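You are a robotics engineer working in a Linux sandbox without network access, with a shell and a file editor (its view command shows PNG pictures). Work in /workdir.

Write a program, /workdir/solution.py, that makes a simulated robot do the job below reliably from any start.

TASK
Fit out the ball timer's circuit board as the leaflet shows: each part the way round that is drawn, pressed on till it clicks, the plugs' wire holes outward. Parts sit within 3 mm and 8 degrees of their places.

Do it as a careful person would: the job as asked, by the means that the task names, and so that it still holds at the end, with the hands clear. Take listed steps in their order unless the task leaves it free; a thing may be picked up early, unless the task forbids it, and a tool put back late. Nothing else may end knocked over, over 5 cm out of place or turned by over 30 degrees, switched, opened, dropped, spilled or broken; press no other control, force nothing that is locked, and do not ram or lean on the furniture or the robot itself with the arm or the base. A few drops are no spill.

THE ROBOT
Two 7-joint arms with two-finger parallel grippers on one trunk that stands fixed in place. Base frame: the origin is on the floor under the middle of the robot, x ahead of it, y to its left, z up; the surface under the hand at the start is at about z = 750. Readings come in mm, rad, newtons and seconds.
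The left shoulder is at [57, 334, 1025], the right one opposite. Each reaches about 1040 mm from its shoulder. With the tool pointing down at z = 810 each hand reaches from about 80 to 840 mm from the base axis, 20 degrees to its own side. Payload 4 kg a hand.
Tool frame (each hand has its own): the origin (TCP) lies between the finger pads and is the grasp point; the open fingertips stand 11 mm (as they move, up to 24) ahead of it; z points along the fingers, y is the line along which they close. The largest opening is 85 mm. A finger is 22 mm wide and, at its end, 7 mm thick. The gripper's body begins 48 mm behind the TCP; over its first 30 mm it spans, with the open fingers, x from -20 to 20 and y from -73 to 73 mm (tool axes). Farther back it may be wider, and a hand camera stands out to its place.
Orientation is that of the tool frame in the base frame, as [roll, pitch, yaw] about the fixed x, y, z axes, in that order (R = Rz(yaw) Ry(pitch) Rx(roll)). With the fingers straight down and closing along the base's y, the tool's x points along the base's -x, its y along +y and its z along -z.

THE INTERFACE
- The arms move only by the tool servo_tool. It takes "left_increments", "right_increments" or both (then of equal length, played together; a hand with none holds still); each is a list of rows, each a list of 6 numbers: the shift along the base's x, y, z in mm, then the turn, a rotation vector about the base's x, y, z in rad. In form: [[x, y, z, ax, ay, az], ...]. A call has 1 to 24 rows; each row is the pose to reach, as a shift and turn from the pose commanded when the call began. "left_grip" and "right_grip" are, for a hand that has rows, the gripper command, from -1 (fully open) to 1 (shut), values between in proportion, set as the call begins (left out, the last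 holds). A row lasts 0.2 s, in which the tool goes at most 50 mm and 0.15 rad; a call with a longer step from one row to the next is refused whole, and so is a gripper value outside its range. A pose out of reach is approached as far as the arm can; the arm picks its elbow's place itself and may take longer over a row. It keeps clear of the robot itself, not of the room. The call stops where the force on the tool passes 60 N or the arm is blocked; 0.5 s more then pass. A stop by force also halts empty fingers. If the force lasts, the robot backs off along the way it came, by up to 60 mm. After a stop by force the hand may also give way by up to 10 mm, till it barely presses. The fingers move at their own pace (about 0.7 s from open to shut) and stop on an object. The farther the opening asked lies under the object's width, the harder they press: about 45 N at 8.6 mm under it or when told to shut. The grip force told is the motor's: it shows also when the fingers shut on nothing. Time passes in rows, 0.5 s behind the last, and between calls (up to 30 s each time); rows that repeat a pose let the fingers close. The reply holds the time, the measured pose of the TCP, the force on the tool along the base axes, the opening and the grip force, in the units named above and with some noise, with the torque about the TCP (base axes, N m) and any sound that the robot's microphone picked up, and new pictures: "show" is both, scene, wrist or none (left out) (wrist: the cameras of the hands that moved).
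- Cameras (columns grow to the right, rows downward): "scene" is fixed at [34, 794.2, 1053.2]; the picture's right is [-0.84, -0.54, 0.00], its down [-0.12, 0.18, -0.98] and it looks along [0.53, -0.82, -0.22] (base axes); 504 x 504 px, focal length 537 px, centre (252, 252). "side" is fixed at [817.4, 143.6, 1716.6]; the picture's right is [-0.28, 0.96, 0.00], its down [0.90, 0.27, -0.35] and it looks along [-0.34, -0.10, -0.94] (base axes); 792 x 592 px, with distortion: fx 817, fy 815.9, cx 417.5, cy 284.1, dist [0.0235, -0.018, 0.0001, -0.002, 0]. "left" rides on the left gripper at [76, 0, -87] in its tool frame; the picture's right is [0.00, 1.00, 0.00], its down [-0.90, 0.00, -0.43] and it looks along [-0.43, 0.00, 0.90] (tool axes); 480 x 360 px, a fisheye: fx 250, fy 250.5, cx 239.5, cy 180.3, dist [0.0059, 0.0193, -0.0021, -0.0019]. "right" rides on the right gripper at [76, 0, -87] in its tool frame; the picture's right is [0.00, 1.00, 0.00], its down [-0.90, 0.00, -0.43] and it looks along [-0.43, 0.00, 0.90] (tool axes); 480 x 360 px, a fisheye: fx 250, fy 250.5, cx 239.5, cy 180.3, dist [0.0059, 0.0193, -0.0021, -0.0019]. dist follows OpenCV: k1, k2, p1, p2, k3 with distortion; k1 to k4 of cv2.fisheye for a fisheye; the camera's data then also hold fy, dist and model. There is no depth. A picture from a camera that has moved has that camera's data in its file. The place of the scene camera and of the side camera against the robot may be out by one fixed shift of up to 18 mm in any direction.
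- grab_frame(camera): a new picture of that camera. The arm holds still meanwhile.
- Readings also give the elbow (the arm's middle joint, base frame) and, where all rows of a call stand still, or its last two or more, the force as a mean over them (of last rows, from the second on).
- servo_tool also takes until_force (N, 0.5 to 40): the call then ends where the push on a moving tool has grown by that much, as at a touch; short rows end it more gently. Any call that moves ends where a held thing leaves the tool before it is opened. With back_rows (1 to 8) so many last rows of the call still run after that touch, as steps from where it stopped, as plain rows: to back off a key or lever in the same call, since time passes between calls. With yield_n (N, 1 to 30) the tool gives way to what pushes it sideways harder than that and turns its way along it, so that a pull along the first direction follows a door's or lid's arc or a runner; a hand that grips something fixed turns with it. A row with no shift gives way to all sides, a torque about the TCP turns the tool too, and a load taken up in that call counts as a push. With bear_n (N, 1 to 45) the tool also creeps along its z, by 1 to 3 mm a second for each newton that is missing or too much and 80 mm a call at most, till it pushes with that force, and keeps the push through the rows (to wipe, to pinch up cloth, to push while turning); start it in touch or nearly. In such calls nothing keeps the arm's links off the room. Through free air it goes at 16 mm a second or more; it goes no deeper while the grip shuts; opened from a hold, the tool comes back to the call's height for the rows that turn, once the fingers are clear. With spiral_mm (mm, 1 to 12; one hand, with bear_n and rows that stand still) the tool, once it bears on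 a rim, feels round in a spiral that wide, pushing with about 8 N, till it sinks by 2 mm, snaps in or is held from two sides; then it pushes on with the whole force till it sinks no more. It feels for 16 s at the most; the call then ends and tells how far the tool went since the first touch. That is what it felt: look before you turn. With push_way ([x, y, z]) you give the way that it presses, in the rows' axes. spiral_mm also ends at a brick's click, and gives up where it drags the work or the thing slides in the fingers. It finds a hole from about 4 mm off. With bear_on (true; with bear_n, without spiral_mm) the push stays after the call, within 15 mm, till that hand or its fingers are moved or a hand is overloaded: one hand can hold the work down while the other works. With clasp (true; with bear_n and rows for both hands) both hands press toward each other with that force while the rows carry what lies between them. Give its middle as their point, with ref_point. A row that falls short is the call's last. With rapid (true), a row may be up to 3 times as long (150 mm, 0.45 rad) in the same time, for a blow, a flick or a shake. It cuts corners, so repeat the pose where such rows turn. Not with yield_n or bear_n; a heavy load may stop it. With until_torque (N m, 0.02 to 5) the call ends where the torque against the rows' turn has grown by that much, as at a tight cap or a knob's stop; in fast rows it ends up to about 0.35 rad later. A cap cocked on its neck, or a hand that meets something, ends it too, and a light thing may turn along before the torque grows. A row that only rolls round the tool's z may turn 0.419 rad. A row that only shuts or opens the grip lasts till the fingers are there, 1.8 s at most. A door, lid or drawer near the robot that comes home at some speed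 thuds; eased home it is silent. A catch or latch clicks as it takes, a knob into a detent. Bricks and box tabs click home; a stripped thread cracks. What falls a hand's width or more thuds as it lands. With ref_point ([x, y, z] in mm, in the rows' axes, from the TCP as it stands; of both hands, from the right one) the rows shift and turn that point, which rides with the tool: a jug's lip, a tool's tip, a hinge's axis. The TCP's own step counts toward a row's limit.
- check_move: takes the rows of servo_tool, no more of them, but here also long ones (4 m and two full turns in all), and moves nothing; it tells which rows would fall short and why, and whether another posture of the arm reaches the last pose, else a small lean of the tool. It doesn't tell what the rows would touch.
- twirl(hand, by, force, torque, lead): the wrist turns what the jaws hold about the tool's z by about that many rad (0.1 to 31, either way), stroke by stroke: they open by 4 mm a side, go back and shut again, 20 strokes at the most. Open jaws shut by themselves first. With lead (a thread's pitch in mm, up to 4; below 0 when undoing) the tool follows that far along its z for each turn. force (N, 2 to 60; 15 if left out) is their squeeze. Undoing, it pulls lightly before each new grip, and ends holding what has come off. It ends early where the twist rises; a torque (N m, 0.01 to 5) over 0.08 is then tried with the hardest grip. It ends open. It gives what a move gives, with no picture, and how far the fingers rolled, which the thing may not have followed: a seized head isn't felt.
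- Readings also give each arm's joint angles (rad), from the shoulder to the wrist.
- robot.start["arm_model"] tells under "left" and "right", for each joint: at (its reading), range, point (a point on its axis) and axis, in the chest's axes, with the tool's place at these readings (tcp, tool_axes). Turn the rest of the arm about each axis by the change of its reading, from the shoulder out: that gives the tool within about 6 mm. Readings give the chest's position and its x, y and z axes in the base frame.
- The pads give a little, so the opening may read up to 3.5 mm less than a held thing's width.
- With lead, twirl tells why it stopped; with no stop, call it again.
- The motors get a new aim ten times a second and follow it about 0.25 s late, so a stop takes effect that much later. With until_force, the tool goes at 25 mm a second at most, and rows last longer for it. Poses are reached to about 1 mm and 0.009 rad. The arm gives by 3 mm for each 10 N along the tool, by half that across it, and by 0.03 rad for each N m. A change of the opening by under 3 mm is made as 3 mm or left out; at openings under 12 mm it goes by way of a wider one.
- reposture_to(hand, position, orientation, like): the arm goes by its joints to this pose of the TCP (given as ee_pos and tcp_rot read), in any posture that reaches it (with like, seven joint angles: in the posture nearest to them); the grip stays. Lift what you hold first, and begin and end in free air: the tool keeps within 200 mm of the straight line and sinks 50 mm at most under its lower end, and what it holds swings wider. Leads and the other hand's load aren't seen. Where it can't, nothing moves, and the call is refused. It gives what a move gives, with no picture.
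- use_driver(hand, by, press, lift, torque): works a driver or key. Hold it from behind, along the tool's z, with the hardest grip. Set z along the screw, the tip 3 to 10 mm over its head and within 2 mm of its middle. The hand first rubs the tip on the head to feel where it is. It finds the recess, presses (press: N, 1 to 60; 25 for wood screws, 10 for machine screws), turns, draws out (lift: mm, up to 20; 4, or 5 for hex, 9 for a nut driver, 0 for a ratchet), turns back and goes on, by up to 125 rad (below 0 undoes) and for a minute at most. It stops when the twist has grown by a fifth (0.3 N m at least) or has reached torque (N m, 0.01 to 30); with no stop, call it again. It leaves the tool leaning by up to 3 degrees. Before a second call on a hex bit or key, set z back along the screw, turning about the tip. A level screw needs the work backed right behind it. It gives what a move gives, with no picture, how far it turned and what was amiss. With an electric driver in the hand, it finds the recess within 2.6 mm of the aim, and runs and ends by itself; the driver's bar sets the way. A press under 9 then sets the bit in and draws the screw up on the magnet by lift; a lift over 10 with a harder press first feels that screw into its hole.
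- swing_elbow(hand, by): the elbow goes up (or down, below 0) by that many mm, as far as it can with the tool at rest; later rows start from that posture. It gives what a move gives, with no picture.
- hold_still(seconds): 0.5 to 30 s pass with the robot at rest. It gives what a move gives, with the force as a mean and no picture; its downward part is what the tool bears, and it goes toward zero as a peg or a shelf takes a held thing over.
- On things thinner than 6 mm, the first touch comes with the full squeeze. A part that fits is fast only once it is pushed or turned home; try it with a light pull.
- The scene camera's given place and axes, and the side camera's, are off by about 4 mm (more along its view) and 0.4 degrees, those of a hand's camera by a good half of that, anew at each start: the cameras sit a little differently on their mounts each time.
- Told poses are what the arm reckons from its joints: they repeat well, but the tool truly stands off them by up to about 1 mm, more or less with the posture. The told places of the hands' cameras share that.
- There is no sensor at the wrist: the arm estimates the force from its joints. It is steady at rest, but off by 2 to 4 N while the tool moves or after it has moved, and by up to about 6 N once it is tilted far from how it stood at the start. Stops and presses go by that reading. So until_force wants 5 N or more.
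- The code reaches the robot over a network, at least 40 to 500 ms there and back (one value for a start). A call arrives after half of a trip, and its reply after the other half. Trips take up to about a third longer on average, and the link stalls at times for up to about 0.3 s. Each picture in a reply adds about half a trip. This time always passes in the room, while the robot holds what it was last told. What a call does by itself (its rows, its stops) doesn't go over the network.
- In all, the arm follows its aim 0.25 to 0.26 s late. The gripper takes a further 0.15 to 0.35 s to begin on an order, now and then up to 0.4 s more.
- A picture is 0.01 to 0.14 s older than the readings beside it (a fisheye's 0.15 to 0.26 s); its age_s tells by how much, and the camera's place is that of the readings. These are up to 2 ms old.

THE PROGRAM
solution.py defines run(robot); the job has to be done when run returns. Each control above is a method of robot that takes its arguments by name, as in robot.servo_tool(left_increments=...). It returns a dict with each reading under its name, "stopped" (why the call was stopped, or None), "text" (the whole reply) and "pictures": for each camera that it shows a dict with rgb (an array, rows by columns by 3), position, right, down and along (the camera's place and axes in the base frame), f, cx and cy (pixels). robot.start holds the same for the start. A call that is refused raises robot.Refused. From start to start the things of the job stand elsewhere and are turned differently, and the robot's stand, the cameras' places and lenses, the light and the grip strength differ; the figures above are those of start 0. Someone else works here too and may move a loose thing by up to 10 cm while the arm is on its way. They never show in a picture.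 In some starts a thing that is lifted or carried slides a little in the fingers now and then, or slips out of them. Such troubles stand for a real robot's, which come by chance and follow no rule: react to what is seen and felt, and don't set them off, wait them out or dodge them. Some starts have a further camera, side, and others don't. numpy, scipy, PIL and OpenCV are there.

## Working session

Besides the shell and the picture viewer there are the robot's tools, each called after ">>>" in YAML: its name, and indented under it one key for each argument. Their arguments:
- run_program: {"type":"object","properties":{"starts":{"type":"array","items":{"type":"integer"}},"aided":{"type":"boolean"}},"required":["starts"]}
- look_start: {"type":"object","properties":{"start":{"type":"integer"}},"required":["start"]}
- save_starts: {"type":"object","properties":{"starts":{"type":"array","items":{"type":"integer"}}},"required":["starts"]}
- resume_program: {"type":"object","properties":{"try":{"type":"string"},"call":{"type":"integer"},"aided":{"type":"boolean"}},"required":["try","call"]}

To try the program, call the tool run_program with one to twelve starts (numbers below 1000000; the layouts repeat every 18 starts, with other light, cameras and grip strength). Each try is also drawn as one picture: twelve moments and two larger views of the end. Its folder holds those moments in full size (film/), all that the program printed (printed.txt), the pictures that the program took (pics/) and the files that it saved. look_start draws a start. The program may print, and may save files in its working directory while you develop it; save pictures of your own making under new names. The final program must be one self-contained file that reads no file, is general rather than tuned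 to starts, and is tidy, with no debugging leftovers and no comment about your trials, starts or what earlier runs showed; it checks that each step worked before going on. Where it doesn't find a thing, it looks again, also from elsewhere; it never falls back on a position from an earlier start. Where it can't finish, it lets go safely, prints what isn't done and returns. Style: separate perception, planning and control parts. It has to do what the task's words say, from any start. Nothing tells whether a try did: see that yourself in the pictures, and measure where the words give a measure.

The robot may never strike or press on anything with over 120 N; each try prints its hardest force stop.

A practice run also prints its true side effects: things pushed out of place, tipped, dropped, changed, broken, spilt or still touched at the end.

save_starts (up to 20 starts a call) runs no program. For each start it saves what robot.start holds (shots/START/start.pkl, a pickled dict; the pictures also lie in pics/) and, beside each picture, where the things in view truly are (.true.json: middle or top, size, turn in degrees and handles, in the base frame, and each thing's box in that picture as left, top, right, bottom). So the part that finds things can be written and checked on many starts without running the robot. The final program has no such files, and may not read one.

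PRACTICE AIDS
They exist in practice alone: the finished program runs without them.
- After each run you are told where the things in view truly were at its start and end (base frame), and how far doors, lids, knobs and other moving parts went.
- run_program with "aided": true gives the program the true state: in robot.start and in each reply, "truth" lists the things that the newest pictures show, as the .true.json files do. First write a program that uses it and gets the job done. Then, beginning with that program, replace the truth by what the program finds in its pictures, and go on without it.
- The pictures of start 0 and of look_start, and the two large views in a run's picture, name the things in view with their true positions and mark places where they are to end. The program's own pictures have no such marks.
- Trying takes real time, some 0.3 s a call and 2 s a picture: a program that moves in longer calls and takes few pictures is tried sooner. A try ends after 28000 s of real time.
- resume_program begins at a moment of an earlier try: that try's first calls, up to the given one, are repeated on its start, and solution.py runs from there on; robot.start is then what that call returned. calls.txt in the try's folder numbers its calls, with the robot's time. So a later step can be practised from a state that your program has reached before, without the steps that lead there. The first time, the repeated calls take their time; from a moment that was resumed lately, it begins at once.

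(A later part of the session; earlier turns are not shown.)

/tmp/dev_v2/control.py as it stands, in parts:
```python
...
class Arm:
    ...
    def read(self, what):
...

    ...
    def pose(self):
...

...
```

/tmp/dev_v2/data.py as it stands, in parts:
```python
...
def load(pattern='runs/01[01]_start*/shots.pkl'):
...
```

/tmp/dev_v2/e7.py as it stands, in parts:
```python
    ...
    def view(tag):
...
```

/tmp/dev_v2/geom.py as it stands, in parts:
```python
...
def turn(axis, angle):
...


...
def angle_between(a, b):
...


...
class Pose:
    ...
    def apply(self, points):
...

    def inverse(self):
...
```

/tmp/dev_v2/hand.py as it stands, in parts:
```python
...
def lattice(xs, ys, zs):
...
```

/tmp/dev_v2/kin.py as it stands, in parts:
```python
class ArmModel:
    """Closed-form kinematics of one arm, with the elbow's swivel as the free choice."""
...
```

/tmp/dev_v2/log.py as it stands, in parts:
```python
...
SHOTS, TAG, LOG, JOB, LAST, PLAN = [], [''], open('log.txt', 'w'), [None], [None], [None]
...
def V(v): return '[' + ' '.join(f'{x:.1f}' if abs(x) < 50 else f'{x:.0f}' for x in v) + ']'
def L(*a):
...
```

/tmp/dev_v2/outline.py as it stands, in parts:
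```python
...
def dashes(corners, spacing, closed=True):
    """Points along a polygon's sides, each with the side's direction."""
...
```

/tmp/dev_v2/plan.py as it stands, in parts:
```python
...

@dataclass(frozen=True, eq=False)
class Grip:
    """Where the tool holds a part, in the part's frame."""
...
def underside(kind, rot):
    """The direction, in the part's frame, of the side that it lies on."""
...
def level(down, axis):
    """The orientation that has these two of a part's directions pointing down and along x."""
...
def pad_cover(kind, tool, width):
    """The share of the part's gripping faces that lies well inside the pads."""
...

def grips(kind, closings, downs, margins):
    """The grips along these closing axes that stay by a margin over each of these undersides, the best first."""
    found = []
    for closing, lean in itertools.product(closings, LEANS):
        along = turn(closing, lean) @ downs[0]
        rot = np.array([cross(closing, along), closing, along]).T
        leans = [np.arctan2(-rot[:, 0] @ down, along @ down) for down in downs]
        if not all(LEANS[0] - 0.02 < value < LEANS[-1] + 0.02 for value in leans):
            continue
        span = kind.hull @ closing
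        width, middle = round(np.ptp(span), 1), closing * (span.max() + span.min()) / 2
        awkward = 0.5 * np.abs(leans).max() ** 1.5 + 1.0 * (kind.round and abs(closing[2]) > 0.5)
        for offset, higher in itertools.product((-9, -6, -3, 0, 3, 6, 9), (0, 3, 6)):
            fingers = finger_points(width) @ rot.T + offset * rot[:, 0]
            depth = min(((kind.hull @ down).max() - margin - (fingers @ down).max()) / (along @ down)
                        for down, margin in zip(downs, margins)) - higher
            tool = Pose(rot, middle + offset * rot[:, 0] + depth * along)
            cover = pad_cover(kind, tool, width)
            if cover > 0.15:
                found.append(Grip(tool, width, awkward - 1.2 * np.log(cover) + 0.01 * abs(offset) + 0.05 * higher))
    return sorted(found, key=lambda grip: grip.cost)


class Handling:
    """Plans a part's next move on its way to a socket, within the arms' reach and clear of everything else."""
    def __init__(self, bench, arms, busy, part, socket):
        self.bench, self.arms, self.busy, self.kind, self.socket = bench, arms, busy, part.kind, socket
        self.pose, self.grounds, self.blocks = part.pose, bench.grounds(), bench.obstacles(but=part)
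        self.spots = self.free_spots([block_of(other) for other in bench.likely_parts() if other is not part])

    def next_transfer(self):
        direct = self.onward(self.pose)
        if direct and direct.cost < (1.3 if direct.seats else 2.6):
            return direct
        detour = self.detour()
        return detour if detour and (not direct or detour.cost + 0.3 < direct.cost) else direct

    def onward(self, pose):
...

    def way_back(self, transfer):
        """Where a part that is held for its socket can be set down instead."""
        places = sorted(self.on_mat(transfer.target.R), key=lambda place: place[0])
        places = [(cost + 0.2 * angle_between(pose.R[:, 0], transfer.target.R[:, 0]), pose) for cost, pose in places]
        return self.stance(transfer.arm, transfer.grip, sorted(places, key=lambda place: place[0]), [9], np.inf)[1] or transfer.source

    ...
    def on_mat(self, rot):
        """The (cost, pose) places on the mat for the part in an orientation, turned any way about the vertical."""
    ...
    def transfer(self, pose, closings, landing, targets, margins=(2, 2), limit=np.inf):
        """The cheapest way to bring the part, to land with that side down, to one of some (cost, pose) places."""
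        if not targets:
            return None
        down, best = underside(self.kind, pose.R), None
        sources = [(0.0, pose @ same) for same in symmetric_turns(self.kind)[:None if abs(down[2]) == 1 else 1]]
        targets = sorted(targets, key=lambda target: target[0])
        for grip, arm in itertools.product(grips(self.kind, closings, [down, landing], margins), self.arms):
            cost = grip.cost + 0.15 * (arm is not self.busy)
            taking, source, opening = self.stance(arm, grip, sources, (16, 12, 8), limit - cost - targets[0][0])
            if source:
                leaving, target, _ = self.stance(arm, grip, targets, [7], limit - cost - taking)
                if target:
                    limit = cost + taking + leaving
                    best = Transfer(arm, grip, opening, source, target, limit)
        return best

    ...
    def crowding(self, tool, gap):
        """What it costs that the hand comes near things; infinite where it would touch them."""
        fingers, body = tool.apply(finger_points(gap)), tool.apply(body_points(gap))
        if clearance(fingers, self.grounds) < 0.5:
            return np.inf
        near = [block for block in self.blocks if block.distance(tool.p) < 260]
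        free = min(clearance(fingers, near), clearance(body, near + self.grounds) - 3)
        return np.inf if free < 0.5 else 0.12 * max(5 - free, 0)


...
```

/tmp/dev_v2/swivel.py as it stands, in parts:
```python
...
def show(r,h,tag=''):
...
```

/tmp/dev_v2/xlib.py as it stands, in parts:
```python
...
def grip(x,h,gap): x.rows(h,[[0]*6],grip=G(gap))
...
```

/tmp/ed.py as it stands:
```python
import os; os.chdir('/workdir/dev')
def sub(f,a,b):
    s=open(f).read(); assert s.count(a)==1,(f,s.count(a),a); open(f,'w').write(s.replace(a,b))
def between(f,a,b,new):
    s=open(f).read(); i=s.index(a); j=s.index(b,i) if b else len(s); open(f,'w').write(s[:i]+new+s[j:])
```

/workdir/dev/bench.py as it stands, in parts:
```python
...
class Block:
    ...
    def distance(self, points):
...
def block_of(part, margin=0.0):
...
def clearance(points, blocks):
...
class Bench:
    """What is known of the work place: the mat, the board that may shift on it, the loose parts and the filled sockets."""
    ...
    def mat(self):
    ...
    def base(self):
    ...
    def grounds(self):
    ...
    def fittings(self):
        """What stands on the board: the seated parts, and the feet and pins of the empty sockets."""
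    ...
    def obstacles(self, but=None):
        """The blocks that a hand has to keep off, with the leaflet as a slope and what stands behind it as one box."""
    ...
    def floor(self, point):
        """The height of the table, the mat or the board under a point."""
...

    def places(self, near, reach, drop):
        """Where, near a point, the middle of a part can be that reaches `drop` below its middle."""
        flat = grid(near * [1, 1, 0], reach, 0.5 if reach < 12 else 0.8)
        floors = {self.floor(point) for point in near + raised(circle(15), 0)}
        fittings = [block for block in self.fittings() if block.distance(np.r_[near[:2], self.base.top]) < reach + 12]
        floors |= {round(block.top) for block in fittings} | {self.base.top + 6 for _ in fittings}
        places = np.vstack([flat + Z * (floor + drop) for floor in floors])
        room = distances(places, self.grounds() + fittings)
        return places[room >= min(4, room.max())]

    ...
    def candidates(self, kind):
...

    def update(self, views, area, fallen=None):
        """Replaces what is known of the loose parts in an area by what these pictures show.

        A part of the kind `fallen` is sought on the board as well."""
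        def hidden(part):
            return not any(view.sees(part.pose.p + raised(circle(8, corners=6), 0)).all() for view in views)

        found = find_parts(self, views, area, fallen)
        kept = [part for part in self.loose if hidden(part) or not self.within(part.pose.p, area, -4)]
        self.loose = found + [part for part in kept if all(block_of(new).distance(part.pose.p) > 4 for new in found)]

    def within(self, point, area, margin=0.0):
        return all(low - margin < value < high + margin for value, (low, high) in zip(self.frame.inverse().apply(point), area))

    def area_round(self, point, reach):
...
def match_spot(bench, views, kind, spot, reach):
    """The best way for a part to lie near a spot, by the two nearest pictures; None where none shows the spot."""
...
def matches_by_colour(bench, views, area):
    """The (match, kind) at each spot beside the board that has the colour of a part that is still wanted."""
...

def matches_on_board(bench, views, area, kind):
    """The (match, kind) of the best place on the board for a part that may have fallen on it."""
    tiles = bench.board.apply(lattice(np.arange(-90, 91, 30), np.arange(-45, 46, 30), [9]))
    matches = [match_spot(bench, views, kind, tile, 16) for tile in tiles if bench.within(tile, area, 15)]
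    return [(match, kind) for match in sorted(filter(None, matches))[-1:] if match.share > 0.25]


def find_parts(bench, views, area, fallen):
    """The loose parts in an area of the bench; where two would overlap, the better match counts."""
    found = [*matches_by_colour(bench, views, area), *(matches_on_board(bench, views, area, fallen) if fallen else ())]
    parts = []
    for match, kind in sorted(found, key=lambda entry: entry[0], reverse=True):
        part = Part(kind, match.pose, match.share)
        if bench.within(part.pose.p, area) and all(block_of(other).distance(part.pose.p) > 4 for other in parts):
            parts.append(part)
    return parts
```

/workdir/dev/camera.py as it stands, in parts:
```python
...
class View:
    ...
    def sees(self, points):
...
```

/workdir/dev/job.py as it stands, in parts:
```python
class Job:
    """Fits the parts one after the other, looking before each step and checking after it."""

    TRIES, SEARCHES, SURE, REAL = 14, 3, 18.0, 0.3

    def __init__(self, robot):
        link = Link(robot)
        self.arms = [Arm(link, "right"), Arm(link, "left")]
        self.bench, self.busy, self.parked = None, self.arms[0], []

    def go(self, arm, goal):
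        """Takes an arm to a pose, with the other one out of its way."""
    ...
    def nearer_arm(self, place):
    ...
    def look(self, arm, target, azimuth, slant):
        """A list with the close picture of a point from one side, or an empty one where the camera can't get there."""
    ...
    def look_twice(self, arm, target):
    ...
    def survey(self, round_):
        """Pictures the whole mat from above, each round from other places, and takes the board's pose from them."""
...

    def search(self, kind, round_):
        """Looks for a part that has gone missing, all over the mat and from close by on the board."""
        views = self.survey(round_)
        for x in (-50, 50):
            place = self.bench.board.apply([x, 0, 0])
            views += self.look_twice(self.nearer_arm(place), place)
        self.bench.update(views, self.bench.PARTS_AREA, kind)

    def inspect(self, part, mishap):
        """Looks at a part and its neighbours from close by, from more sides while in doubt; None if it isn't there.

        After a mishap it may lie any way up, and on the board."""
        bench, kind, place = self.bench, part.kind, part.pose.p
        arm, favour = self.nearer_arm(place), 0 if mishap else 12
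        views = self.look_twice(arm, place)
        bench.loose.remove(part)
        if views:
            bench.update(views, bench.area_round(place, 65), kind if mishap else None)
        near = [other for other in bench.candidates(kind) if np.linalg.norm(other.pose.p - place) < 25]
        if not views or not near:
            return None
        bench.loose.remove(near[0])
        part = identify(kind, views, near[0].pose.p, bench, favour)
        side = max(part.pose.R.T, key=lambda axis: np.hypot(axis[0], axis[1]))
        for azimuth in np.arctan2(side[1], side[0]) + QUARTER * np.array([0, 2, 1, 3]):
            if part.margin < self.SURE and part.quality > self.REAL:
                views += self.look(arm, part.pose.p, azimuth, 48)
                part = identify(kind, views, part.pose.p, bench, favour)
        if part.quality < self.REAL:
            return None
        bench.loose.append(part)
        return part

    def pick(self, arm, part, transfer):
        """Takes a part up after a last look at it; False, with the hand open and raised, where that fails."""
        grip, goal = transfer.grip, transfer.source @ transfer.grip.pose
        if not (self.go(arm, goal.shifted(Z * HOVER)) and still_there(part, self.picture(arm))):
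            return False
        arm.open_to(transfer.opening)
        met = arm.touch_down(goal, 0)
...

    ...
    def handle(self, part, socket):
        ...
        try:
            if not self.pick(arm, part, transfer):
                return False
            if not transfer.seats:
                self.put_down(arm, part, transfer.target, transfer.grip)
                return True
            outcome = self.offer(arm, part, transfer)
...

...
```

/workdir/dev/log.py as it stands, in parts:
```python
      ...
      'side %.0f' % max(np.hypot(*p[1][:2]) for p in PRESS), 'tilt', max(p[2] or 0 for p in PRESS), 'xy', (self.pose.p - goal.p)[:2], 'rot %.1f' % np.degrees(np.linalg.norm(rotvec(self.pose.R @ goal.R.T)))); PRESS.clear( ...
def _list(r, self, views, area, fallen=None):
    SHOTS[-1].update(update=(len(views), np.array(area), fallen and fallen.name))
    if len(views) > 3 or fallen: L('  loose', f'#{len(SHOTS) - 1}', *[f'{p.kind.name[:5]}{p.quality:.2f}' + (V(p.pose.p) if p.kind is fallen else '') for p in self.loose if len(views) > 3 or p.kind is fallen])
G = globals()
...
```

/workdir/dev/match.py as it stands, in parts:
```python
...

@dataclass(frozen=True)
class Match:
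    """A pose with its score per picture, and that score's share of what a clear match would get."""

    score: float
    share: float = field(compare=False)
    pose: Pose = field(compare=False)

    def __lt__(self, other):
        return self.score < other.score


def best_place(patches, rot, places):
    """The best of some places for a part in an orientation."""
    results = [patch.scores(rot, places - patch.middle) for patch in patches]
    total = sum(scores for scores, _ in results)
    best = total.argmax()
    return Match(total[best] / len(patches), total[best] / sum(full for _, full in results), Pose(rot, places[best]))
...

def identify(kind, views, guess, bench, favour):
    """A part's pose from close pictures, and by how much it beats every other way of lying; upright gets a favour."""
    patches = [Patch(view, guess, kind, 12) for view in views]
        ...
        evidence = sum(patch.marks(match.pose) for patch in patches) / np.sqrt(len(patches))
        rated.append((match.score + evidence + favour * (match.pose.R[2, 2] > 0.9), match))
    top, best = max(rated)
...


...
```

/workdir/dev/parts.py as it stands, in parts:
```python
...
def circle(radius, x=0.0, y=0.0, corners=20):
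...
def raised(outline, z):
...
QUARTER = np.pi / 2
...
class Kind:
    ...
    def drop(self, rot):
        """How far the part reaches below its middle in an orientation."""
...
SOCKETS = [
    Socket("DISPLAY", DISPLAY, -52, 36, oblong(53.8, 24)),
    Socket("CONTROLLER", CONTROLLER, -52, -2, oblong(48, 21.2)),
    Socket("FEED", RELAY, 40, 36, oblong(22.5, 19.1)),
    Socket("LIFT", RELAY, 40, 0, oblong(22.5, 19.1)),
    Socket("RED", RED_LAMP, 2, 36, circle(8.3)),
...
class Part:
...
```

```bash
cd /workdir/dev; python3 - <<'E'
exec(open('/tmp/ed.py').read())
sub('match.py','''def identify(kind, views, guess, bench, favour):
    """A part's pose from close pictures, and by how much it beats every other way of lying; upright gets a favour."""''','''def identify(kind, views, guess, bench):
    """A part's pose from close pictures, and by how much it beats every other way of lying; a tie goes to upright."""''')
sub('match.py','favour * (match.pose.R[2, 2] > 0.9)','3 * (match.pose.R[2, 2] > 0.9)')
sub('bench.py','''    def places(self, near''','''    def on_board(self, point):
        return self.floor(point) > self.mat.top

    def places(self, near''')
between('bench.py','    def update(self, views','    def within(','''    def update(self, views, area, fallen=()):
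        """Replaces what is known of the loose parts beside the board, in an area, by what these pictures show.

        `fallen` holds the (match, kind) of parts that were found on the board."""
        def unseen(part):
            hidden = not any(view.sees(part.pose.p + raised(circle(8, corners=6), 0)).all() for view in views)
            return hidden or self.on_board(part.pose.p) or not self.within(part.pose.p, area, -4)

        parts = []
        for match, kind in sorted([*matches_by_colour(self, views, area), *fallen], key=lambda entry: entry[0], reverse=True):
            parts.append(Part(kind, match.pose, match.share))
        found = [part for part in parts if self.within(part.pose.p, area)]
        self.loose = apart(found + [part for part in self.loose if unseen(part)])

''')
between('bench.py','def matches_on_board(',None,'''def matches_on_board(bench, views, area, kind, bar):
    """The (match, kind) of the places on the board, as far as they pass a bar, where a fallen part is likeliest to lie."""
    tiles = bench.board.apply(lattice(np.arange(-90, 91, 30), np.arange(-45, 46, 30), [9]))
    matches = [match_spot(bench, views, kind, tile, 16) for tile in tiles if bench.within(tile, area, 15)]
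    matches = [match for match in matches if match and match.share > bar and bench.base.distance(match.pose.p - 40 * Z) < 4]
    return [(match, kind) for match in sorted(matches)[-4:]]


def apart(parts):
    """The parts that don't overlap one that is listed before them."""
    kept = []
    for part in parts:
        if all(block_of(other).distance(part.pose.p) > 4 for other in kept):
            kept.append(part)
    return kept
''')
sub('bench.py','''        parts = []
        for match, kind in sorted([*matches_by_colour(self, views, area), *fallen], key=lambda entry: entry[0], reverse=True):
            parts.append(Part(kind, match.pose, match.share))
        found = [part for part in parts if self.within(part.pose.p, area)]
''','''        matches = sorted([*matches_by_colour(self, views, area), *fallen], key=lambda entry: entry[0], reverse=True)
        found = [Part(kind, match.pose, match.share) for match, kind in matches if self.within(match.pose.p, area)]
''')
between('job.py','    def search(self','    def pick(self','''    def search(self, kind, round_):
        """Looks for a part that has gone missing, all over the mat and from close by on the board."""
        bench, views = self.bench, self.survey(round_)
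        for x in (-50, 50):
            place = bench.board.apply([x, 0, 0])
            views += self.look_twice(self.nearer_arm(place), place)
        bench.update(views, bench.PARTS_AREA, matches_on_board(bench, views, bench.PARTS_AREA, kind, self.FAINT))

    def inspect(self, part, mishap):
        """Looks at a part and its neighbours from close by, from more sides while in doubt; None if it isn't there.

        After a mishap it may lie any way up, and on the board."""
        bench, kind, place = self.bench, part.kind, part.pose.p
        arm, area = self.nearer_arm(place), bench.area_round(place, 65)
        bar = self.FAINT if part.quality < self.CLEAR and bench.on_board(place) else self.CLEAR
        views = self.look_twice(arm, place)
        bench.loose.remove(part)
        if not views:
            return None
        bench.update(views, area, matches_on_board(bench, views, area, kind, self.CLEAR) if mishap else ())
        near = [other for other in bench.candidates(kind) if np.linalg.norm((other.pose.p - place)[:2]) < 25]
        if not near and not bench.on_board(place):
            return None
        bench.loose = [other for other in bench.loose if other not in near[:1]]
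        part = identify(kind, views, near[0].pose.p if near else place, bench)
        side = max(part.pose.R.T, key=lambda axis: np.hypot(axis[0], axis[1]))
        for azimuth in np.arctan2(side[1], side[0]) + QUARTER * np.array([0, 2, 1, 3]):
            as_expected = not mishap and part.pose.R[2, 2] > 0.9
            if part.quality > bar and part.margin < self.SURE / (1 + as_expected):
                views += self.look(arm, part.pose.p, azimuth, 48)
                part = identify(kind, views, part.pose.p, bench)
        if part.quality < bar:
            return None
        bench.loose.append(part)
        return part

''')
sub('job.py','TRIES, SEARCHES, SURE, REAL = 14, 3, 18.0, 0.3','TRIES, SEARCHES, SURE, CLEAR, FAINT = 18, 3, 18.0, 0.3, 0.12')
sub('job.py','''            if not self.pick(arm, part, transfer):
                return False
''','''            if not self.pick(arm, part, transfer):
                if part.quality < self.CLEAR:
                    bench.loose.remove(part)
                return False
''')
sub('log.py','''def _list(r, self, views, area, fallen=None):
    SHOTS[-1].update(update=(len(views), np.array(area), fallen and fallen.name))
    if len(views) > 3 or fallen: L('  loose', f'#{len(SHOTS) - 1}', *[f'{p.kind.name[:5]}{p.quality:.2f}' + (V(p.pose.p) if p.kind is fallen else '') for p in self.loose if len(views) > 3 or p.kind is fallen])''',
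'''def _list(r, self, views, area, fallen=()):
    SHOTS[-1].update(update=(len(views), np.array(area)))
    if len(views) > 3 or fallen: L('  loose', f'#{len(SHOTS) - 1}', *[f'{p.kind.name[:5]}{p.quality:.2f}' + (V(self.board.inverse().apply(p.pose.p)) if self.on_board(p.pose.p) else '') for p in self.loose if len(views) > 3 or self.on_board(p.pose.p)])''')
E
sed -i 's/,B,0)/,B)/' /tmp/d3.py; cat /tmp/p1.py | head -30; cat data.py
```

```text
exec(open('/workdir/dev/lib.py').read())
import re, json
K={'display module':DISPLAY,'controller module':CONTROLLER,'relay':RELAY,'red lamp':RED_LAMP,'green lamp':GREEN_LAMP,'buzzer':BUZZER,'speed knob':KNOB,'yellow button cap':YELLOW_CAP,'white button cap':WHITE_CAP,'terminal plug':PLUG}
st=pickle.load(open('/workdir/shots/0/start.pkl','rb'))
ARMS=[ArmModel(st['arm_model'][h],np.array(st['chest position']),st['chest axes']) for h in ('left','right')]
D=load()
def layouts():
    L={}
    for blk in open('/tmp/all.txt').read().split('== ')[1:]:
        k=int(blk.split()[0]); parts=[]; board=None
        for line in blk.split('\n')[1:]:
            m=re.match(r'\s+([a-z ]+) (\[.*?\]) (\[.*?\]) (\S+) (\S+) (\[.*\])',line)
            if not m: continue
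            c=np.array(json.loads(m[2]))
            if m[1]=='timer circuit board': board=c
            if m[1]=='ball timer leaflet' and board is None: board=c-[182,-30,0]
            if m[1] in K:
                R=turn(Z,np.radians(float(m[4])))@turn(Y,np.radians(float(m[5]))); kind=K[m[1]]
                fl=757 if json.loads(m[6])[0]>752 else 750
                parts.append(Part(kind,Pose(R,np.r_[c[:2],fl+kind.drop(R)])))
        for r,S in D.items():
            if int(r.split('start')[1])%18==k: board=true_board(S).p
        board={4:np.array([690.,10]),11:np.array([740.,10])}.get(k,board)
        if board is not None: L[k]=Pose(turn(Z,-np.pi/2),np.r_[board[:2],774.]),parts
    return L
def lean(R): return np.degrees(np.arctan2(R[2,0],-R[2,2]))
def desc(p):
    a,b=p.source@p.grip.pose,p.target@p.grip.pose
    return f"{'L' if p.arm.side>0 else 'R'}{lean(a.R):.0f}>{lean(b.R):.0f}/w{p.grip.width:.0f}+{p.opening-p.grip.width:.0f}/c{p.cost:.1f}"+(f'/cov{pad_cover(KIND,p.grip.pose,p.grip.width):.2f}/f{p.target.p[2]-757-KIND.drop(p.target.R):.0f}' if abs(lean(a.R)-lean(b.R))>30 else '')
if __name__=='__main__':
import pickle, glob, numpy as np
def load(pattern='runs/01[01]_start*/shots.pkl'):
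    return {f.split('/')[-2]: pickle.load(open(f,'rb')) for f in sorted(glob.glob('/workdir/'+pattern))}
```

```bash
cat > /tmp/p2.py <<'E'
exec(open('/workdir/dev/lib.py').read())
st=pickle.load(open('/workdir/shots/0/start.pkl','rb'))
ARMS=[ArmModel(st['arm_model'][h],np.array(st['chest position']),st['chest axes']) for h in ('left','right')]
def lean(R): return np.degrees(np.arctan2(R[2,0],-R[2,2]))
seed=int(sys.argv[1]); N=int(sys.argv[2]); only=eval(sys.argv[3]) if len(sys.argv)>3 else None
rng=np.random.default_rng(seed); none=0; tot=0; T=[]
for n in range(N):
    i=n%12; sock=SOCKETS[i]; kind=sock.kind
    B=Bench(Pose(turn(Z,-np.pi/2),np.array([rng.choice([740,740,790]),rng.choice([-90,10,60]),774.]))); B.filled=SOCKETS[:i]
    F=B.fittings(); dense=np.vstack([kind.hull*k for k in (1,.6,.3)]+[c.mean(0)[None] for c,_,_ in kind.faces]+[dashes(c,4)[:,:3] for c,_,_ in kind.faces if len(c)==4])
    for _ in range(3000):
        R=turn(Z,rng.uniform(0,7))@kind.rests[rng.integers(len(kind.rests))]
        pose=Pose(R,B.board.apply([rng.uniform(-85,85),rng.uniform(-50,50),kind.drop(R)]))
        if clearance(pose.apply(dense),F)>0: break
    else: continue
    if only and n not in only: continue
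    part=Part(kind,pose); B.loose=[part]; t0=time.time()
    p=plan_move(B,ARMS,ARMS[0],part,sock) if 'plan_move' in globals() else Handling(B,ARMS,ARMS[0],part,sock).next_transfer()
    T.append(time.time()-t0); tot+=1
    if not p or only: none+=not p; print(n,kind.name[:9],np.round(B.board.inverse().apply(pose.p)),'t%.0f'%np.degrees(angle_between(R[:,2],Z)),'%.0fs'%T[-1], p and f"L{lean((p.source@p.grip.pose).R):.0f} w{p.grip.width:.0f}+{p.opening-p.grip.width:.0f} c{p.cost:.1f} cov{pad_cover(kind,p.grip.pose,p.grip.width):.2f}",flush=True)
print('none',none,'of',tot,'time',np.mean(T),max(T))
E
(OMP_NUM_THREADS=1 timeout 550 python3 /tmp/p2.py 1 60 > /tmp/o1 2>&1 & OMP_NUM_THREADS=1 timeout 550 python3 /tmp/p2.py 2 60 > /tmp/o2 2>&1; wait); cat /tmp/o1 /tmp/o2
```

```text
4 red lamp [-22.   6.   6.] t104 2s None
5 green lam [61. -7.  6.] t104 1s None
9 white but [-44. -21.   6.] t90 3s None
20 yellow bu [-5. 13.  6.] t90 2s None
22 terminal  [-83.  14.   8.] t90 7s None
30 speed kno [18. 48. 10.] t90 3s None
31 buzzer [11. 24.  6.] t0 16s None
32 yellow bu [-82.  14.   6.] t90 3s None
34 terminal  [56. 14.  8.] t90 2s None
40 red lamp [-73.  16.  10.] t0 16s None
41 green lam [21.  9. 10.] t0 11s None
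42 speed kno [14. 19.  8.] t0 33s None
44 yellow bu [38. 17.  6.] t180 5s None
46 terminal  [11. 22.  8.] t90 3s None
47 terminal  [28. 18.  8.] t0 7s None
53 green lam [-22.  18.  10.] t0 13s None
57 white but [-13.  27.   6.] t90 2s None
58 terminal  [-78.  17.   8.] t90 3s None
none 18 of 60 time 5.519716942310334 32.67328453063965
3 relay [-19.   7.  10.] t90 3s None
8 yellow bu [17. 49.  6.] t180 5s None
9 white but [-13.  16.   6.] t180 5s None
10 terminal  [-58. -24.   8.] t90 3s None
11 terminal  [-14. -23.   8.] t180 12s None
17 green lam [ 13. -16.   6.] t104 2s None
20 yellow bu [72. 10.  6.] t90 2s None
21 white but [-12.  -8.   6.] t0 3s None
23 terminal  [58. 19.  8.] t90 3s None
29 green lam [-11. -14.   6.] t104 2s None
31 buzzer [12. 24.  8.] t90 2s None
33 white but [52. 14.  6.] t180 5s None
44 yellow bu [59. 20.  6.] t0 2s None
47 terminal  [-24. -22.   8.] t90 6s None
56 yellow bu [ 21. -27.   6.] t90 6s None
57 white but [46. 20.  6.] t90 3s None
59 terminal  [57. 48.  8.] t0 6s None
none 17 of 60 time 4.564879520734151 28.579989194869995
```

```bash
cd /workdir/dev; python3 - <<'E'
exec(open('/tmp/ed.py').read())
sub('plan.py','''def grips(kind, closings, downs, margins):
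    """The grips along these closing axes that stay by a margin over each of these undersides, the best first."""''','''def grips(kind, closings, downs, margins, style):
    """The grips along these closing axes that stay by a margin over each of these undersides, the best first."""''')
sub('plan.py','itertools.product((-9, -6, -3, 0, 3, 6, 9), (0, 3, 6)):','itertools.product(range(-style.offset, style.offset + 1, 3), style.rises):')
sub('plan.py','if cover > 0.15:','if cover > style.cover:')
sub('plan.py','''@dataclass(frozen=True, eq=False)
class Grip:''','''@dataclass(frozen=True)
class Style:
    """How far off the pads' middle and how high a part may be held, by how little of it, and with what room to spare."""

    offset: int
    rises: tuple
    cover: float
    spares: tuple
    room: float


AMPLE = Style(offset=9, rises=(0, 3, 6), cover=0.15, spares=(16, 12, 8), room=0.5)
TIGHT = Style(offset=15, rises=(0, 3, 5, 7, 9, 11), cover=0.02, spares=(8, 4), room=-0.5)


@dataclass(frozen=True, eq=False)
class Grip:''')
sub('plan.py','''        self.pose, self.grounds, self.blocks = part.pose, bench.grounds(), bench.obstacles(but=part)
''','''        self.pose, self.grounds, self.blocks, self.style = part.pose, bench.grounds(), bench.obstacles(but=part), AMPLE
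''')
sub('plan.py','''        direct = self.onward(self.pose)
        if direct and direct.cost < (1.3 if direct.seats else 2.6):
            return direct
        detour = self.detour()
        return detour if detour and (not direct or detour.cost + 0.3 < direct.cost) else direct
''','''        direct = None if self.bench.on_board(self.pose.p) else self.onward(self.pose)
        if direct and direct.cost < (1.3 if direct.seats else 2.6):
            return direct
        detour = self.detour()
        if detour and (not direct or detour.cost + 0.3 < direct.cost):
            return detour
        return direct or self.rescue()
''')
sub('plan.py','''    def way_back(self''','''    def rescue(self):
        """Takes a part out of a tight place, by as little of it as the fingers can reach, to where there is room."""
        self.style, down = TIGHT, underside(self.kind, self.pose.R)
        closings = self.closings(down)
        if not self.kind.round:
            closings += [turn(down, angle) @ closing for closing in closings for angle in (-0.3, 0.3, 0.6, -0.6)]
        return self.transfer(self.pose, closings, down, self.on_mat(level(down, closings[0])))

    def way_back(self''')
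sub('plan.py','grips(self.kind, closings, [down, landing], margins), self.arms)','grips(self.kind, closings, [down, landing], margins, self.style), self.arms)')
sub('plan.py','sources, (16, 12, 8), limit','sources, self.style.spares, limit')
sub('plan.py','np.inf if free < 0.5 else','np.inf if free < self.style.room else')
E
(OMP_NUM_THREADS=1 timeout 570 python3 /tmp/p2.py 1 60 '[4,5,9,20,22,30,31,32,34,40,41,42,44,46,47,53,57,58]' > /tmp/o1 2>&1 & OMP_NUM_THREADS=1 timeout 570 python3 /tmp/p2.py 2 60 '[3,8,9,10,11,17,20,21,23,29,31,33,44,47,56,57,59]' > /tmp/o2 2>&1; wait); cat /tmp/o1 /tmp/o2
```

```text
4 red lamp [-22.   6.   6.] t104 4s None
5 green lam [61. -7.  6.] t104 3s L-30 w21+8 c5.5 cov0.06
9 white but [-44. -21.   6.] t90 9s L-20 w14+8 c2.6 cov0.24
20 yellow bu [-5. 13.  6.] t90 5s L-30 w17+8 c1.7 cov0.55
22 terminal  [-83.  14.   8.] t90 10s L20 w19+8 c2.2 cov0.31
30 speed kno [18. 48. 10.] t90 5s L20 w20+8 c3.2 cov0.18
31 buzzer [11. 24.  6.] t0 12s L20 w16+4 c1.8 cov0.61
32 yellow bu [-82.  14.   6.] t90 9s L10 w17+8 c2.2 cov0.28
34 terminal  [56. 14.  8.] t90 10s L45 w22+8 c3.2 cov0.23
40 red lamp [-73.  16.  10.] t0 18s None
41 green lam [21.  9. 10.] t0 8s L-20 w13+4 c1.8 cov0.60
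42 speed kno [14. 19.  8.] t0 39s L50 w20+8 c3.2 cov0.30
44 yellow bu [38. 17.  6.] t180 3s L10 w18+8 c1.4 cov0.55
46 terminal  [11. 22.  8.] t90 11s L20 w15+8 c2.5 cov0.30
47 terminal  [28. 18.  8.] t0 19s L40 w15+8 c3.4 cov0.19
53 green lam [-22.  18.  10.] t0 17s L-40 w13+4 c4.6 cov0.09
57 white but [-13.  27.   6.] t90 6s L30 w14+4 c2.4 cov0.44
58 terminal  [-78.  17.   8.] t90 15s L10 w21+8 c2.8 cov0.19
none 2 of 18 time 11.313476933373344 38.80165481567383
3 relay [-19.   7.  10.] t90 11s L50 w19+8 c2.0 cov0.55
8 yellow bu [17. 49.  6.] t180 5s L20 w18+8 c2.7 cov0.22
9 white but [-13.  16.   6.] t180 13s L20 w16+4 c4.6 cov0.06
10 terminal  [-58. -24.   8.] t90 13s L10 w19+8 c2.7 cov0.21
11 terminal  [-14. -23.   8.] t180 17s L10 w19+8 c3.2 cov0.16
17 green lam [ 13. -16.   6.] t104 4s L10 w13+4 c2.7 cov0.30
20 yellow bu [72. 10.  6.] t90 4s L-30 w16+8 c1.4 cov0.46
21 white but [-12.  -8.   6.] t0 6s L-20 w18+8 c2.4 cov0.40
23 terminal  [58. 19.  8.] t90 17s L45 w21+8 c3.4 cov0.22
29 green lam [-11. -14.   6.] t104 3s L50 w21+8 c4.5 cov0.16
31 buzzer [12. 24.  8.] t90 4s None
33 white but [52. 14.  6.] t180 12s L45 w18+8 c4.1 cov0.11
44 yellow bu [59. 20.  6.] t0 5s L58 w13+8 c3.3 cov0.23
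47 terminal  [-24. -22.   8.] t90 18s L40 w19+8 c2.9 cov0.27
56 yellow bu [ 21. -27.   6.] t90 13s L10 w14+8 c2.1 cov0.43
57 white but [46. 20.  6.] t90 13s L40 w16+8 c3.4 cov0.18
59 terminal  [57. 48.  8.] t0 8s L30 w19+8 c1.8 cov0.48
none 1 of 17 time 9.69740866212284 17.629881143569946
```

```bash
cd /workdir/dev; wc -l *.py; cat mk.sh; cat geom.py hand.py
```

```text
   241 bench.py
    52 c1.py
    20 cam.py
    94 camera.py
   185 control.py
     3 data.py
    15 e1.py
    24 e2.py
    22 e3.py
    29 e4.py
    15 e5.py
    15 e6.py
    12 e7.py
    25 e8.py
    45 exp1.py
    38 exp2.py
    46 fitboard.py
    54 geom.py
    60 hand.py
   230 job.py
    67 kin.py
    35 lib.py
    87 log.py
   182 match.py
   122 outline.py
   156 parts.py
   283 plan.py
    14 sheet.py
    11 swivel.py
    23 x2.py
    24 x3.py
    54 xlib.py
  2283 total
#!/bin/bash
# mk.sh [final]
cd /workdir/dev
python3 - "$1" <<'PY'
import sys
names='geom hand kin parts camera outline match bench plan control job'.split()
s='\n\n\n'.join(open(n+'.py').read().strip() for n in names)+'\n'
if sys.argv[1]!='final': s+=open('log.py').read()
open('../solution.py','w').write(s); compile(s,'s','exec'); print(len(s.splitlines()),'lines')
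PY
import functools
import itertools
from dataclasses import dataclass, field, replace

import cv2
import numpy as np
from scipy.spatial import ConvexHull
from scipy.spatial.transform import Rotation

X, Y, Z = np.eye(3)


def unit(v):
    return v / np.maximum(np.linalg.norm(v, axis=-1, keepdims=True), 1e-12)


def cross(a, b):
    return np.array([a[1] * b[2] - a[2] * b[1], a[2] * b[0] - a[0] * b[2], a[0] * b[1] - a[1] * b[0]])


def spin(rotvec):
    return cv2.Rodrigues(np.asarray(rotvec, float))[0]


def turn(axis, angle):
    return spin(axis * angle)


def rotvec(rot):
    return Rotation.from_matrix(rot).as_rotvec()


def angle_between(a, b):
    return float(np.arccos(np.clip(a @ b, -1, 1)))


@dataclass(frozen=True, eq=False)
class Pose:
    R: np.ndarray
    p: np.ndarray

    def __matmul__(self, other):
        return Pose(self.R @ other.R, self.R @ other.p + self.p)

    def apply(self, points):
        return np.asarray(points) @ self.R.T + self.p

    def inverse(self):
        return Pose(self.R.T, -self.R.T @ self.p)

    def shifted(self, by):
        return Pose(self.R, self.p + by)


DOWN = np.diag([-1.0, 1.0, -1.0])
CAMERA = np.array([76.0, 0.0, -87.0])
SIGHT = unit(np.array([-0.33, 0.0, 0.94]))
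OPEN = 85.0
PAD_HALF = 11.0


def tip_reach(gap):
    """How far the fingertips stand ahead of the TCP at an opening."""
    return np.sqrt(57.15 ** 2 - (gap / 2 - 4.9) ** 2) - 33.3


def aimed(heading, lean):
    """Tool orientation with the camera's side toward `heading` and the fingers leaning that way."""
    return turn(Z, heading + np.pi) @ turn(Y, lean) @ DOWN


def lattice(xs, ys, zs):
    return np.array(list(itertools.product(xs, ys, zs)), float)


@functools.lru_cache(maxsize=256)
def finger_points(gap):
    """Points on both fingers, in the tool frame."""
    one = np.vstack([lattice(np.linspace(-11, 11, 7), (0, 3.5, 7), (0, -5, -11, -18, -26)),
                     lattice((-8, -3, 3, 8), (10, 13), (-4, -11, -18, -26))]) + [0, gap / 2, tip_reach(gap)]
    return np.vstack([one, one * [1, -1, 1]])


@functools.lru_cache(maxsize=256)
def body_points(gap):
    """Points on the linkage, the gripper's body, the camera and the wrist, in the tool frame."""
    knuckle, joint = np.array([0, 68, -72]), np.array([0, gap / 2 + 27, tip_reach(gap) - 47])
    spine = [joint + (knuckle - joint) * k for k in np.linspace(0, 1, 5)]
    spine += [[0, gap / 2 + y, tip_reach(gap) + z] for y, z in ((0, -36), (13, -36), (20, -42))]
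    linkage = (np.array(spine)[:, None] + lattice((-18, -6, 6, 18), [0], [0])).reshape(-1, 3)
    round_ = np.linspace(0, 2 * np.pi, 18, endpoint=False)
    rings = [np.c_[r * np.cos(round_), r * np.sin(round_), np.full(18, z)]
             for r, z in ((38, -100), (38, -115), (38, -130), (40, -160), (44, -220), (50, -310))]
    across = (-15, -5, 5, 15)
    return np.vstack([linkage, linkage * [1, -1, 1], *rings,
                      lattice((-56, -44, -32), across, (-82, -95, -108, -120)),
                      *[lattice([x], across, [z]) for x, z in ((62, -94), (76, -87), (90, -81), (99, -104))],
                      lattice((60, 80), np.linspace(-48, 48, 7), (-142, -168))])


def hand_pieces(gap):
    """Convex pieces of the gripper that hide the room from its camera, in the tool frame."""
    tip, inner = tip_reach(gap), gap / 2
    pad = lattice((-11, 11), (inner, inner + 7), (tip, tip - 38))
    back = lattice((-9, 9), (inner + 7, inner + 14), (tip - 6, tip - 38))
    link = np.vstack([lattice((-19, 19), (inner + 2, inner + 32), (tip - 34, tip - 50)), lattice((-19, 19), (6, 74), [-76])])
    palm = lattice((-37, 0, 37), (-40, 0, 40), (-68, -100))
    return [palm] + [piece * [1, side, 1] for piece in (pad, back, link) for side in (1, -1)]


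def hand_points(gap):
    return np.vstack([finger_points(gap), body_points(gap)])
```

```bash
cd /workdir/dev; cat control.py
```

```text
HOME, CAUGHT, MISSED = "home", "caught", "missed"


class Dropped(Exception):
    """The fingers have shut: the part that they held is gone."""


class Link:
    """The robot with its latest readings, and the number of clicks that it has heard."""

    def __init__(self, robot):
        self.robot, self.readings, self.clicks = robot, robot.start, 0

    def call(self, tool, **arguments):
        reply = getattr(self.robot, tool)(**arguments)
        if "t" in reply:
            self.readings = reply
        self.clicks += sum("heard" in line and ("snap" in line or "click" in line) for line in reply["text"].splitlines())
        return reply


class Arm:
    """Moves one arm, its gripper and its camera."""

    STILL = [[0.0] * 6]

    def __init__(self, link, name):
        start = link.robot.start
        self.link, self.name, self.mount, self.load = link, name, Mount(), None
        self.model = ArmModel(start["arm_model"][name], np.array(start["chest position"]), start["chest axes"])

    def read(self, what):
        return np.array(self.link.readings[self.name + "_" + what], float)

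    @property
    def pose(self):
        return Pose(Rotation.from_euler("xyz", self.read("tcp_rot")).as_matrix(), self.read("ee_pos"))

    @property
    def gap(self):
        return float(self.read("finger_gap"))

    @property
    def joints(self):
        return self.read("joint angles")

    def call(self, tool, **arguments):
        reply = self.link.call(tool, **arguments)
        if self.load is not None and self.gap < 5:
            self.load = None
            raise Dropped
        return reply

    def servo(self, rows, gap=None, **options):
        options[self.name + "_increments"] = np.asarray(rows, float).tolist()
        if gap is not None:
            options[self.name + "_grip"] = float(np.clip(1 - 2 * gap / OPEN, -1, 1))
        return self.call("servo_tool", **options)

    def open_to(self, gap):
        self.load = None
        self.servo(self.STILL, gap)

    def grasp(self, width, outline):
        """Shuts the fingers; True where they stop on a part of that width, with its outline in the tool frame."""
        self.servo(self.STILL, 0)
        self.load = outline if self.holds(width) else None
        return self.load is not None

    def holds(self, width):
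        return abs(self.gap - width) < 3.5 and self.read("grip_force") > 5

    def follow(self, path, step=45.0, **options):
        """Goes through poses in straight steps; False where the arm stopped or fell short."""
        poses = [self.pose]
        for goal in path:
            last = poses[-1]
            shift, swing = goal.p - last.p, rotvec(goal.R @ last.R.T)
            count = int(np.ceil(max(np.linalg.norm(shift) / step, np.linalg.norm(swing) / 0.125)))
            if np.linalg.norm(shift) + 100 * np.linalg.norm(swing) > 0.2:
                poses += [Pose(spin(swing * k) @ last.R, last.p + shift * k) for k in np.linspace(0, 1, count + 1)[1:]]
        poses = poses[1:] or poses
        for first in range(0, len(poses), 20):
            here = self.pose
            rows = [np.r_[pose.p - here.p, rotvec(pose.R @ here.R.T)] for pose in poses[first:first + 20]]
            catching_up = int(max(np.linalg.norm(rows[0][:3]) / 49, np.linalg.norm(rows[0][3:]) / 0.148))
            if catching_up > 3:
                return False
            rows[:1] = np.linspace(0, rows[0], catching_up + 2)[1:]
            if self.servo(rows + rows[-1:], **options)["stopped"]:
                return False
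        return self.is_at(path[-1], 4)

    def is_at(self, goal, within):
        here = self.pose
        return np.linalg.norm(here.p - goal.p) < within and np.linalg.norm(rotvec(here.R @ goal.R.T)) < within / 100

    def move(self, goal, **options):
        return self.follow([goal], **options)

    def lift(self, by, step=10.0):
        return self.move(self.pose.shifted(Z * by), step=step)

    def reposture(self, goal, joints):
        try:
            self.call("reposture_to", hand=self.name, position=goal.p.tolist(), like=joints.tolist(),
                      orientation=Rotation.from_matrix(goal.R).as_euler("xyz").tolist())
        except self.link.robot.Refused:
            return False
        return self.is_at(goal, 4)

    def travel(self, goal, level, blocks):
        """Crosses over things at a level to the goal, in a comfortable posture; an empty hand opens on the way."""
        if self.load is None:
            points, height, gap = hand_points(OPEN), level + CARRY, OPEN
        else:
            points, height, gap = np.vstack([hand_points(round(self.gap)), self.load]), level + 45, None
        planned = route(self.model, self.joints, self.pose, goal, points, height, blocks)
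        if not planned:
            return False
        path, wanted = planned
        arrived = self.follow(path, gap=gap)
        if self.link.readings["stopped"]:
            return False
        if not arrived or np.abs(self.joints - wanted).max() > 1.0:
            free = level + CARRY + 50
            self.lift(max(0, free - self.pose.p[2]), step=45)
            ends = (path[-1].shifted(Z * max(0, top - path[-1].p[2])) for top in (free, level + CARRY))
            arrived = any(self.reposture(end, wanted) for end in ends) or arrived
        return arrived and (self.is_at(goal, 2) or self.move(goal))

    def picture(self):
        view = View(self.call("grab_frame", camera=self.name)["pictures"][self.name], self.pose, self.gap)
        self.mount.learn(view)
        return view.correct(self.mount.place)

    def touch_down(self, goal, beyond):
        """Sinks to a pose and up to a little beyond it, slowly at the end; tells how far over it the tool met something."""
        if self.move(goal.shifted(Z * 5), step=5, until_force=8):
            self.move(goal.shifted(-Z * beyond), step=1, until_force=5)
        return self.pose.p[2] - goal.p[2] if self.link.readings["stopped"] else None

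    def bear(self, force):
        """Bears straight down for a moment, giving way to the sides, and tells the tool's height then."""
        self.servo(self.STILL * 5, bear_n=float(np.clip(force, 1, 45)), push_way=[0, 0, -1], yield_n=1.5)
        return self.pose.p[2]

    def press(self, goal, forces, go_on):
        """Sinks on to what stands at a pose and bears ever harder, till it clicks or `go_on(heights)` is false; then eases off.

        Tells whether it clicked, and the tool's height under each force."""
        clicks, heights = self.link.clicks, []
        self.move(goal.shifted(Z * 7), step=5, until_force=8)
        idle = self.read("wrist_force")[2]
        self.touch_down(goal, 4)
        for force in forces:
            heights.append(self.bear(idle + force))
            if self.link.clicks > clicks or not go_on(heights):
                break
        for _ in range(4):
            if self.read("wrist_force")[2] > max(idle + 2, 1) + 1.5:
                self.bear(idle + 2)
        return self.link.clicks > clicks, heights

    def push_on(self, goal):
        """Pushes a held part on to its pins, hard only where it gives; tells whether it is HOME, CAUGHT or has MISSED them."""
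        def gives(heights):
            return len(heights) < 2 or heights[1] < max(heights[0] - 1.0, goal.p[2] + 4)

        def go_on(heights):
            return gives(heights) and heights[-1] > min(heights[0] - 7, goal.p[2] - 1)

        clicked, heights = self.press(goal.shifted(Z * (PIN_HEIGHT - SEAT_HEIGHT)), (6, 13, 19, 25, 31), go_on)
        if not clicked and not gives(heights):
            self.lift(7, step=5)
        return HOME if clicked else CAUGHT if gives(heights) else MISSED

    def push_down(self, top):
        """Presses on a point with the shut fingertips; True at the click."""
        rot = self.pose.R
        goal = Pose(rot, top - rot @ [PAD_HALF * np.clip(-10 * rot[2, 0], -1, 1), 0, tip_reach(0)])
        self.move(goal.shifted(Z * 25), gap=0)
        clicked, _ = self.press(goal.shifted(Z * 3), (10, 18, 26, 34, 42), lambda heights: True)
        self.lift(HOVER)
        return clicked
```

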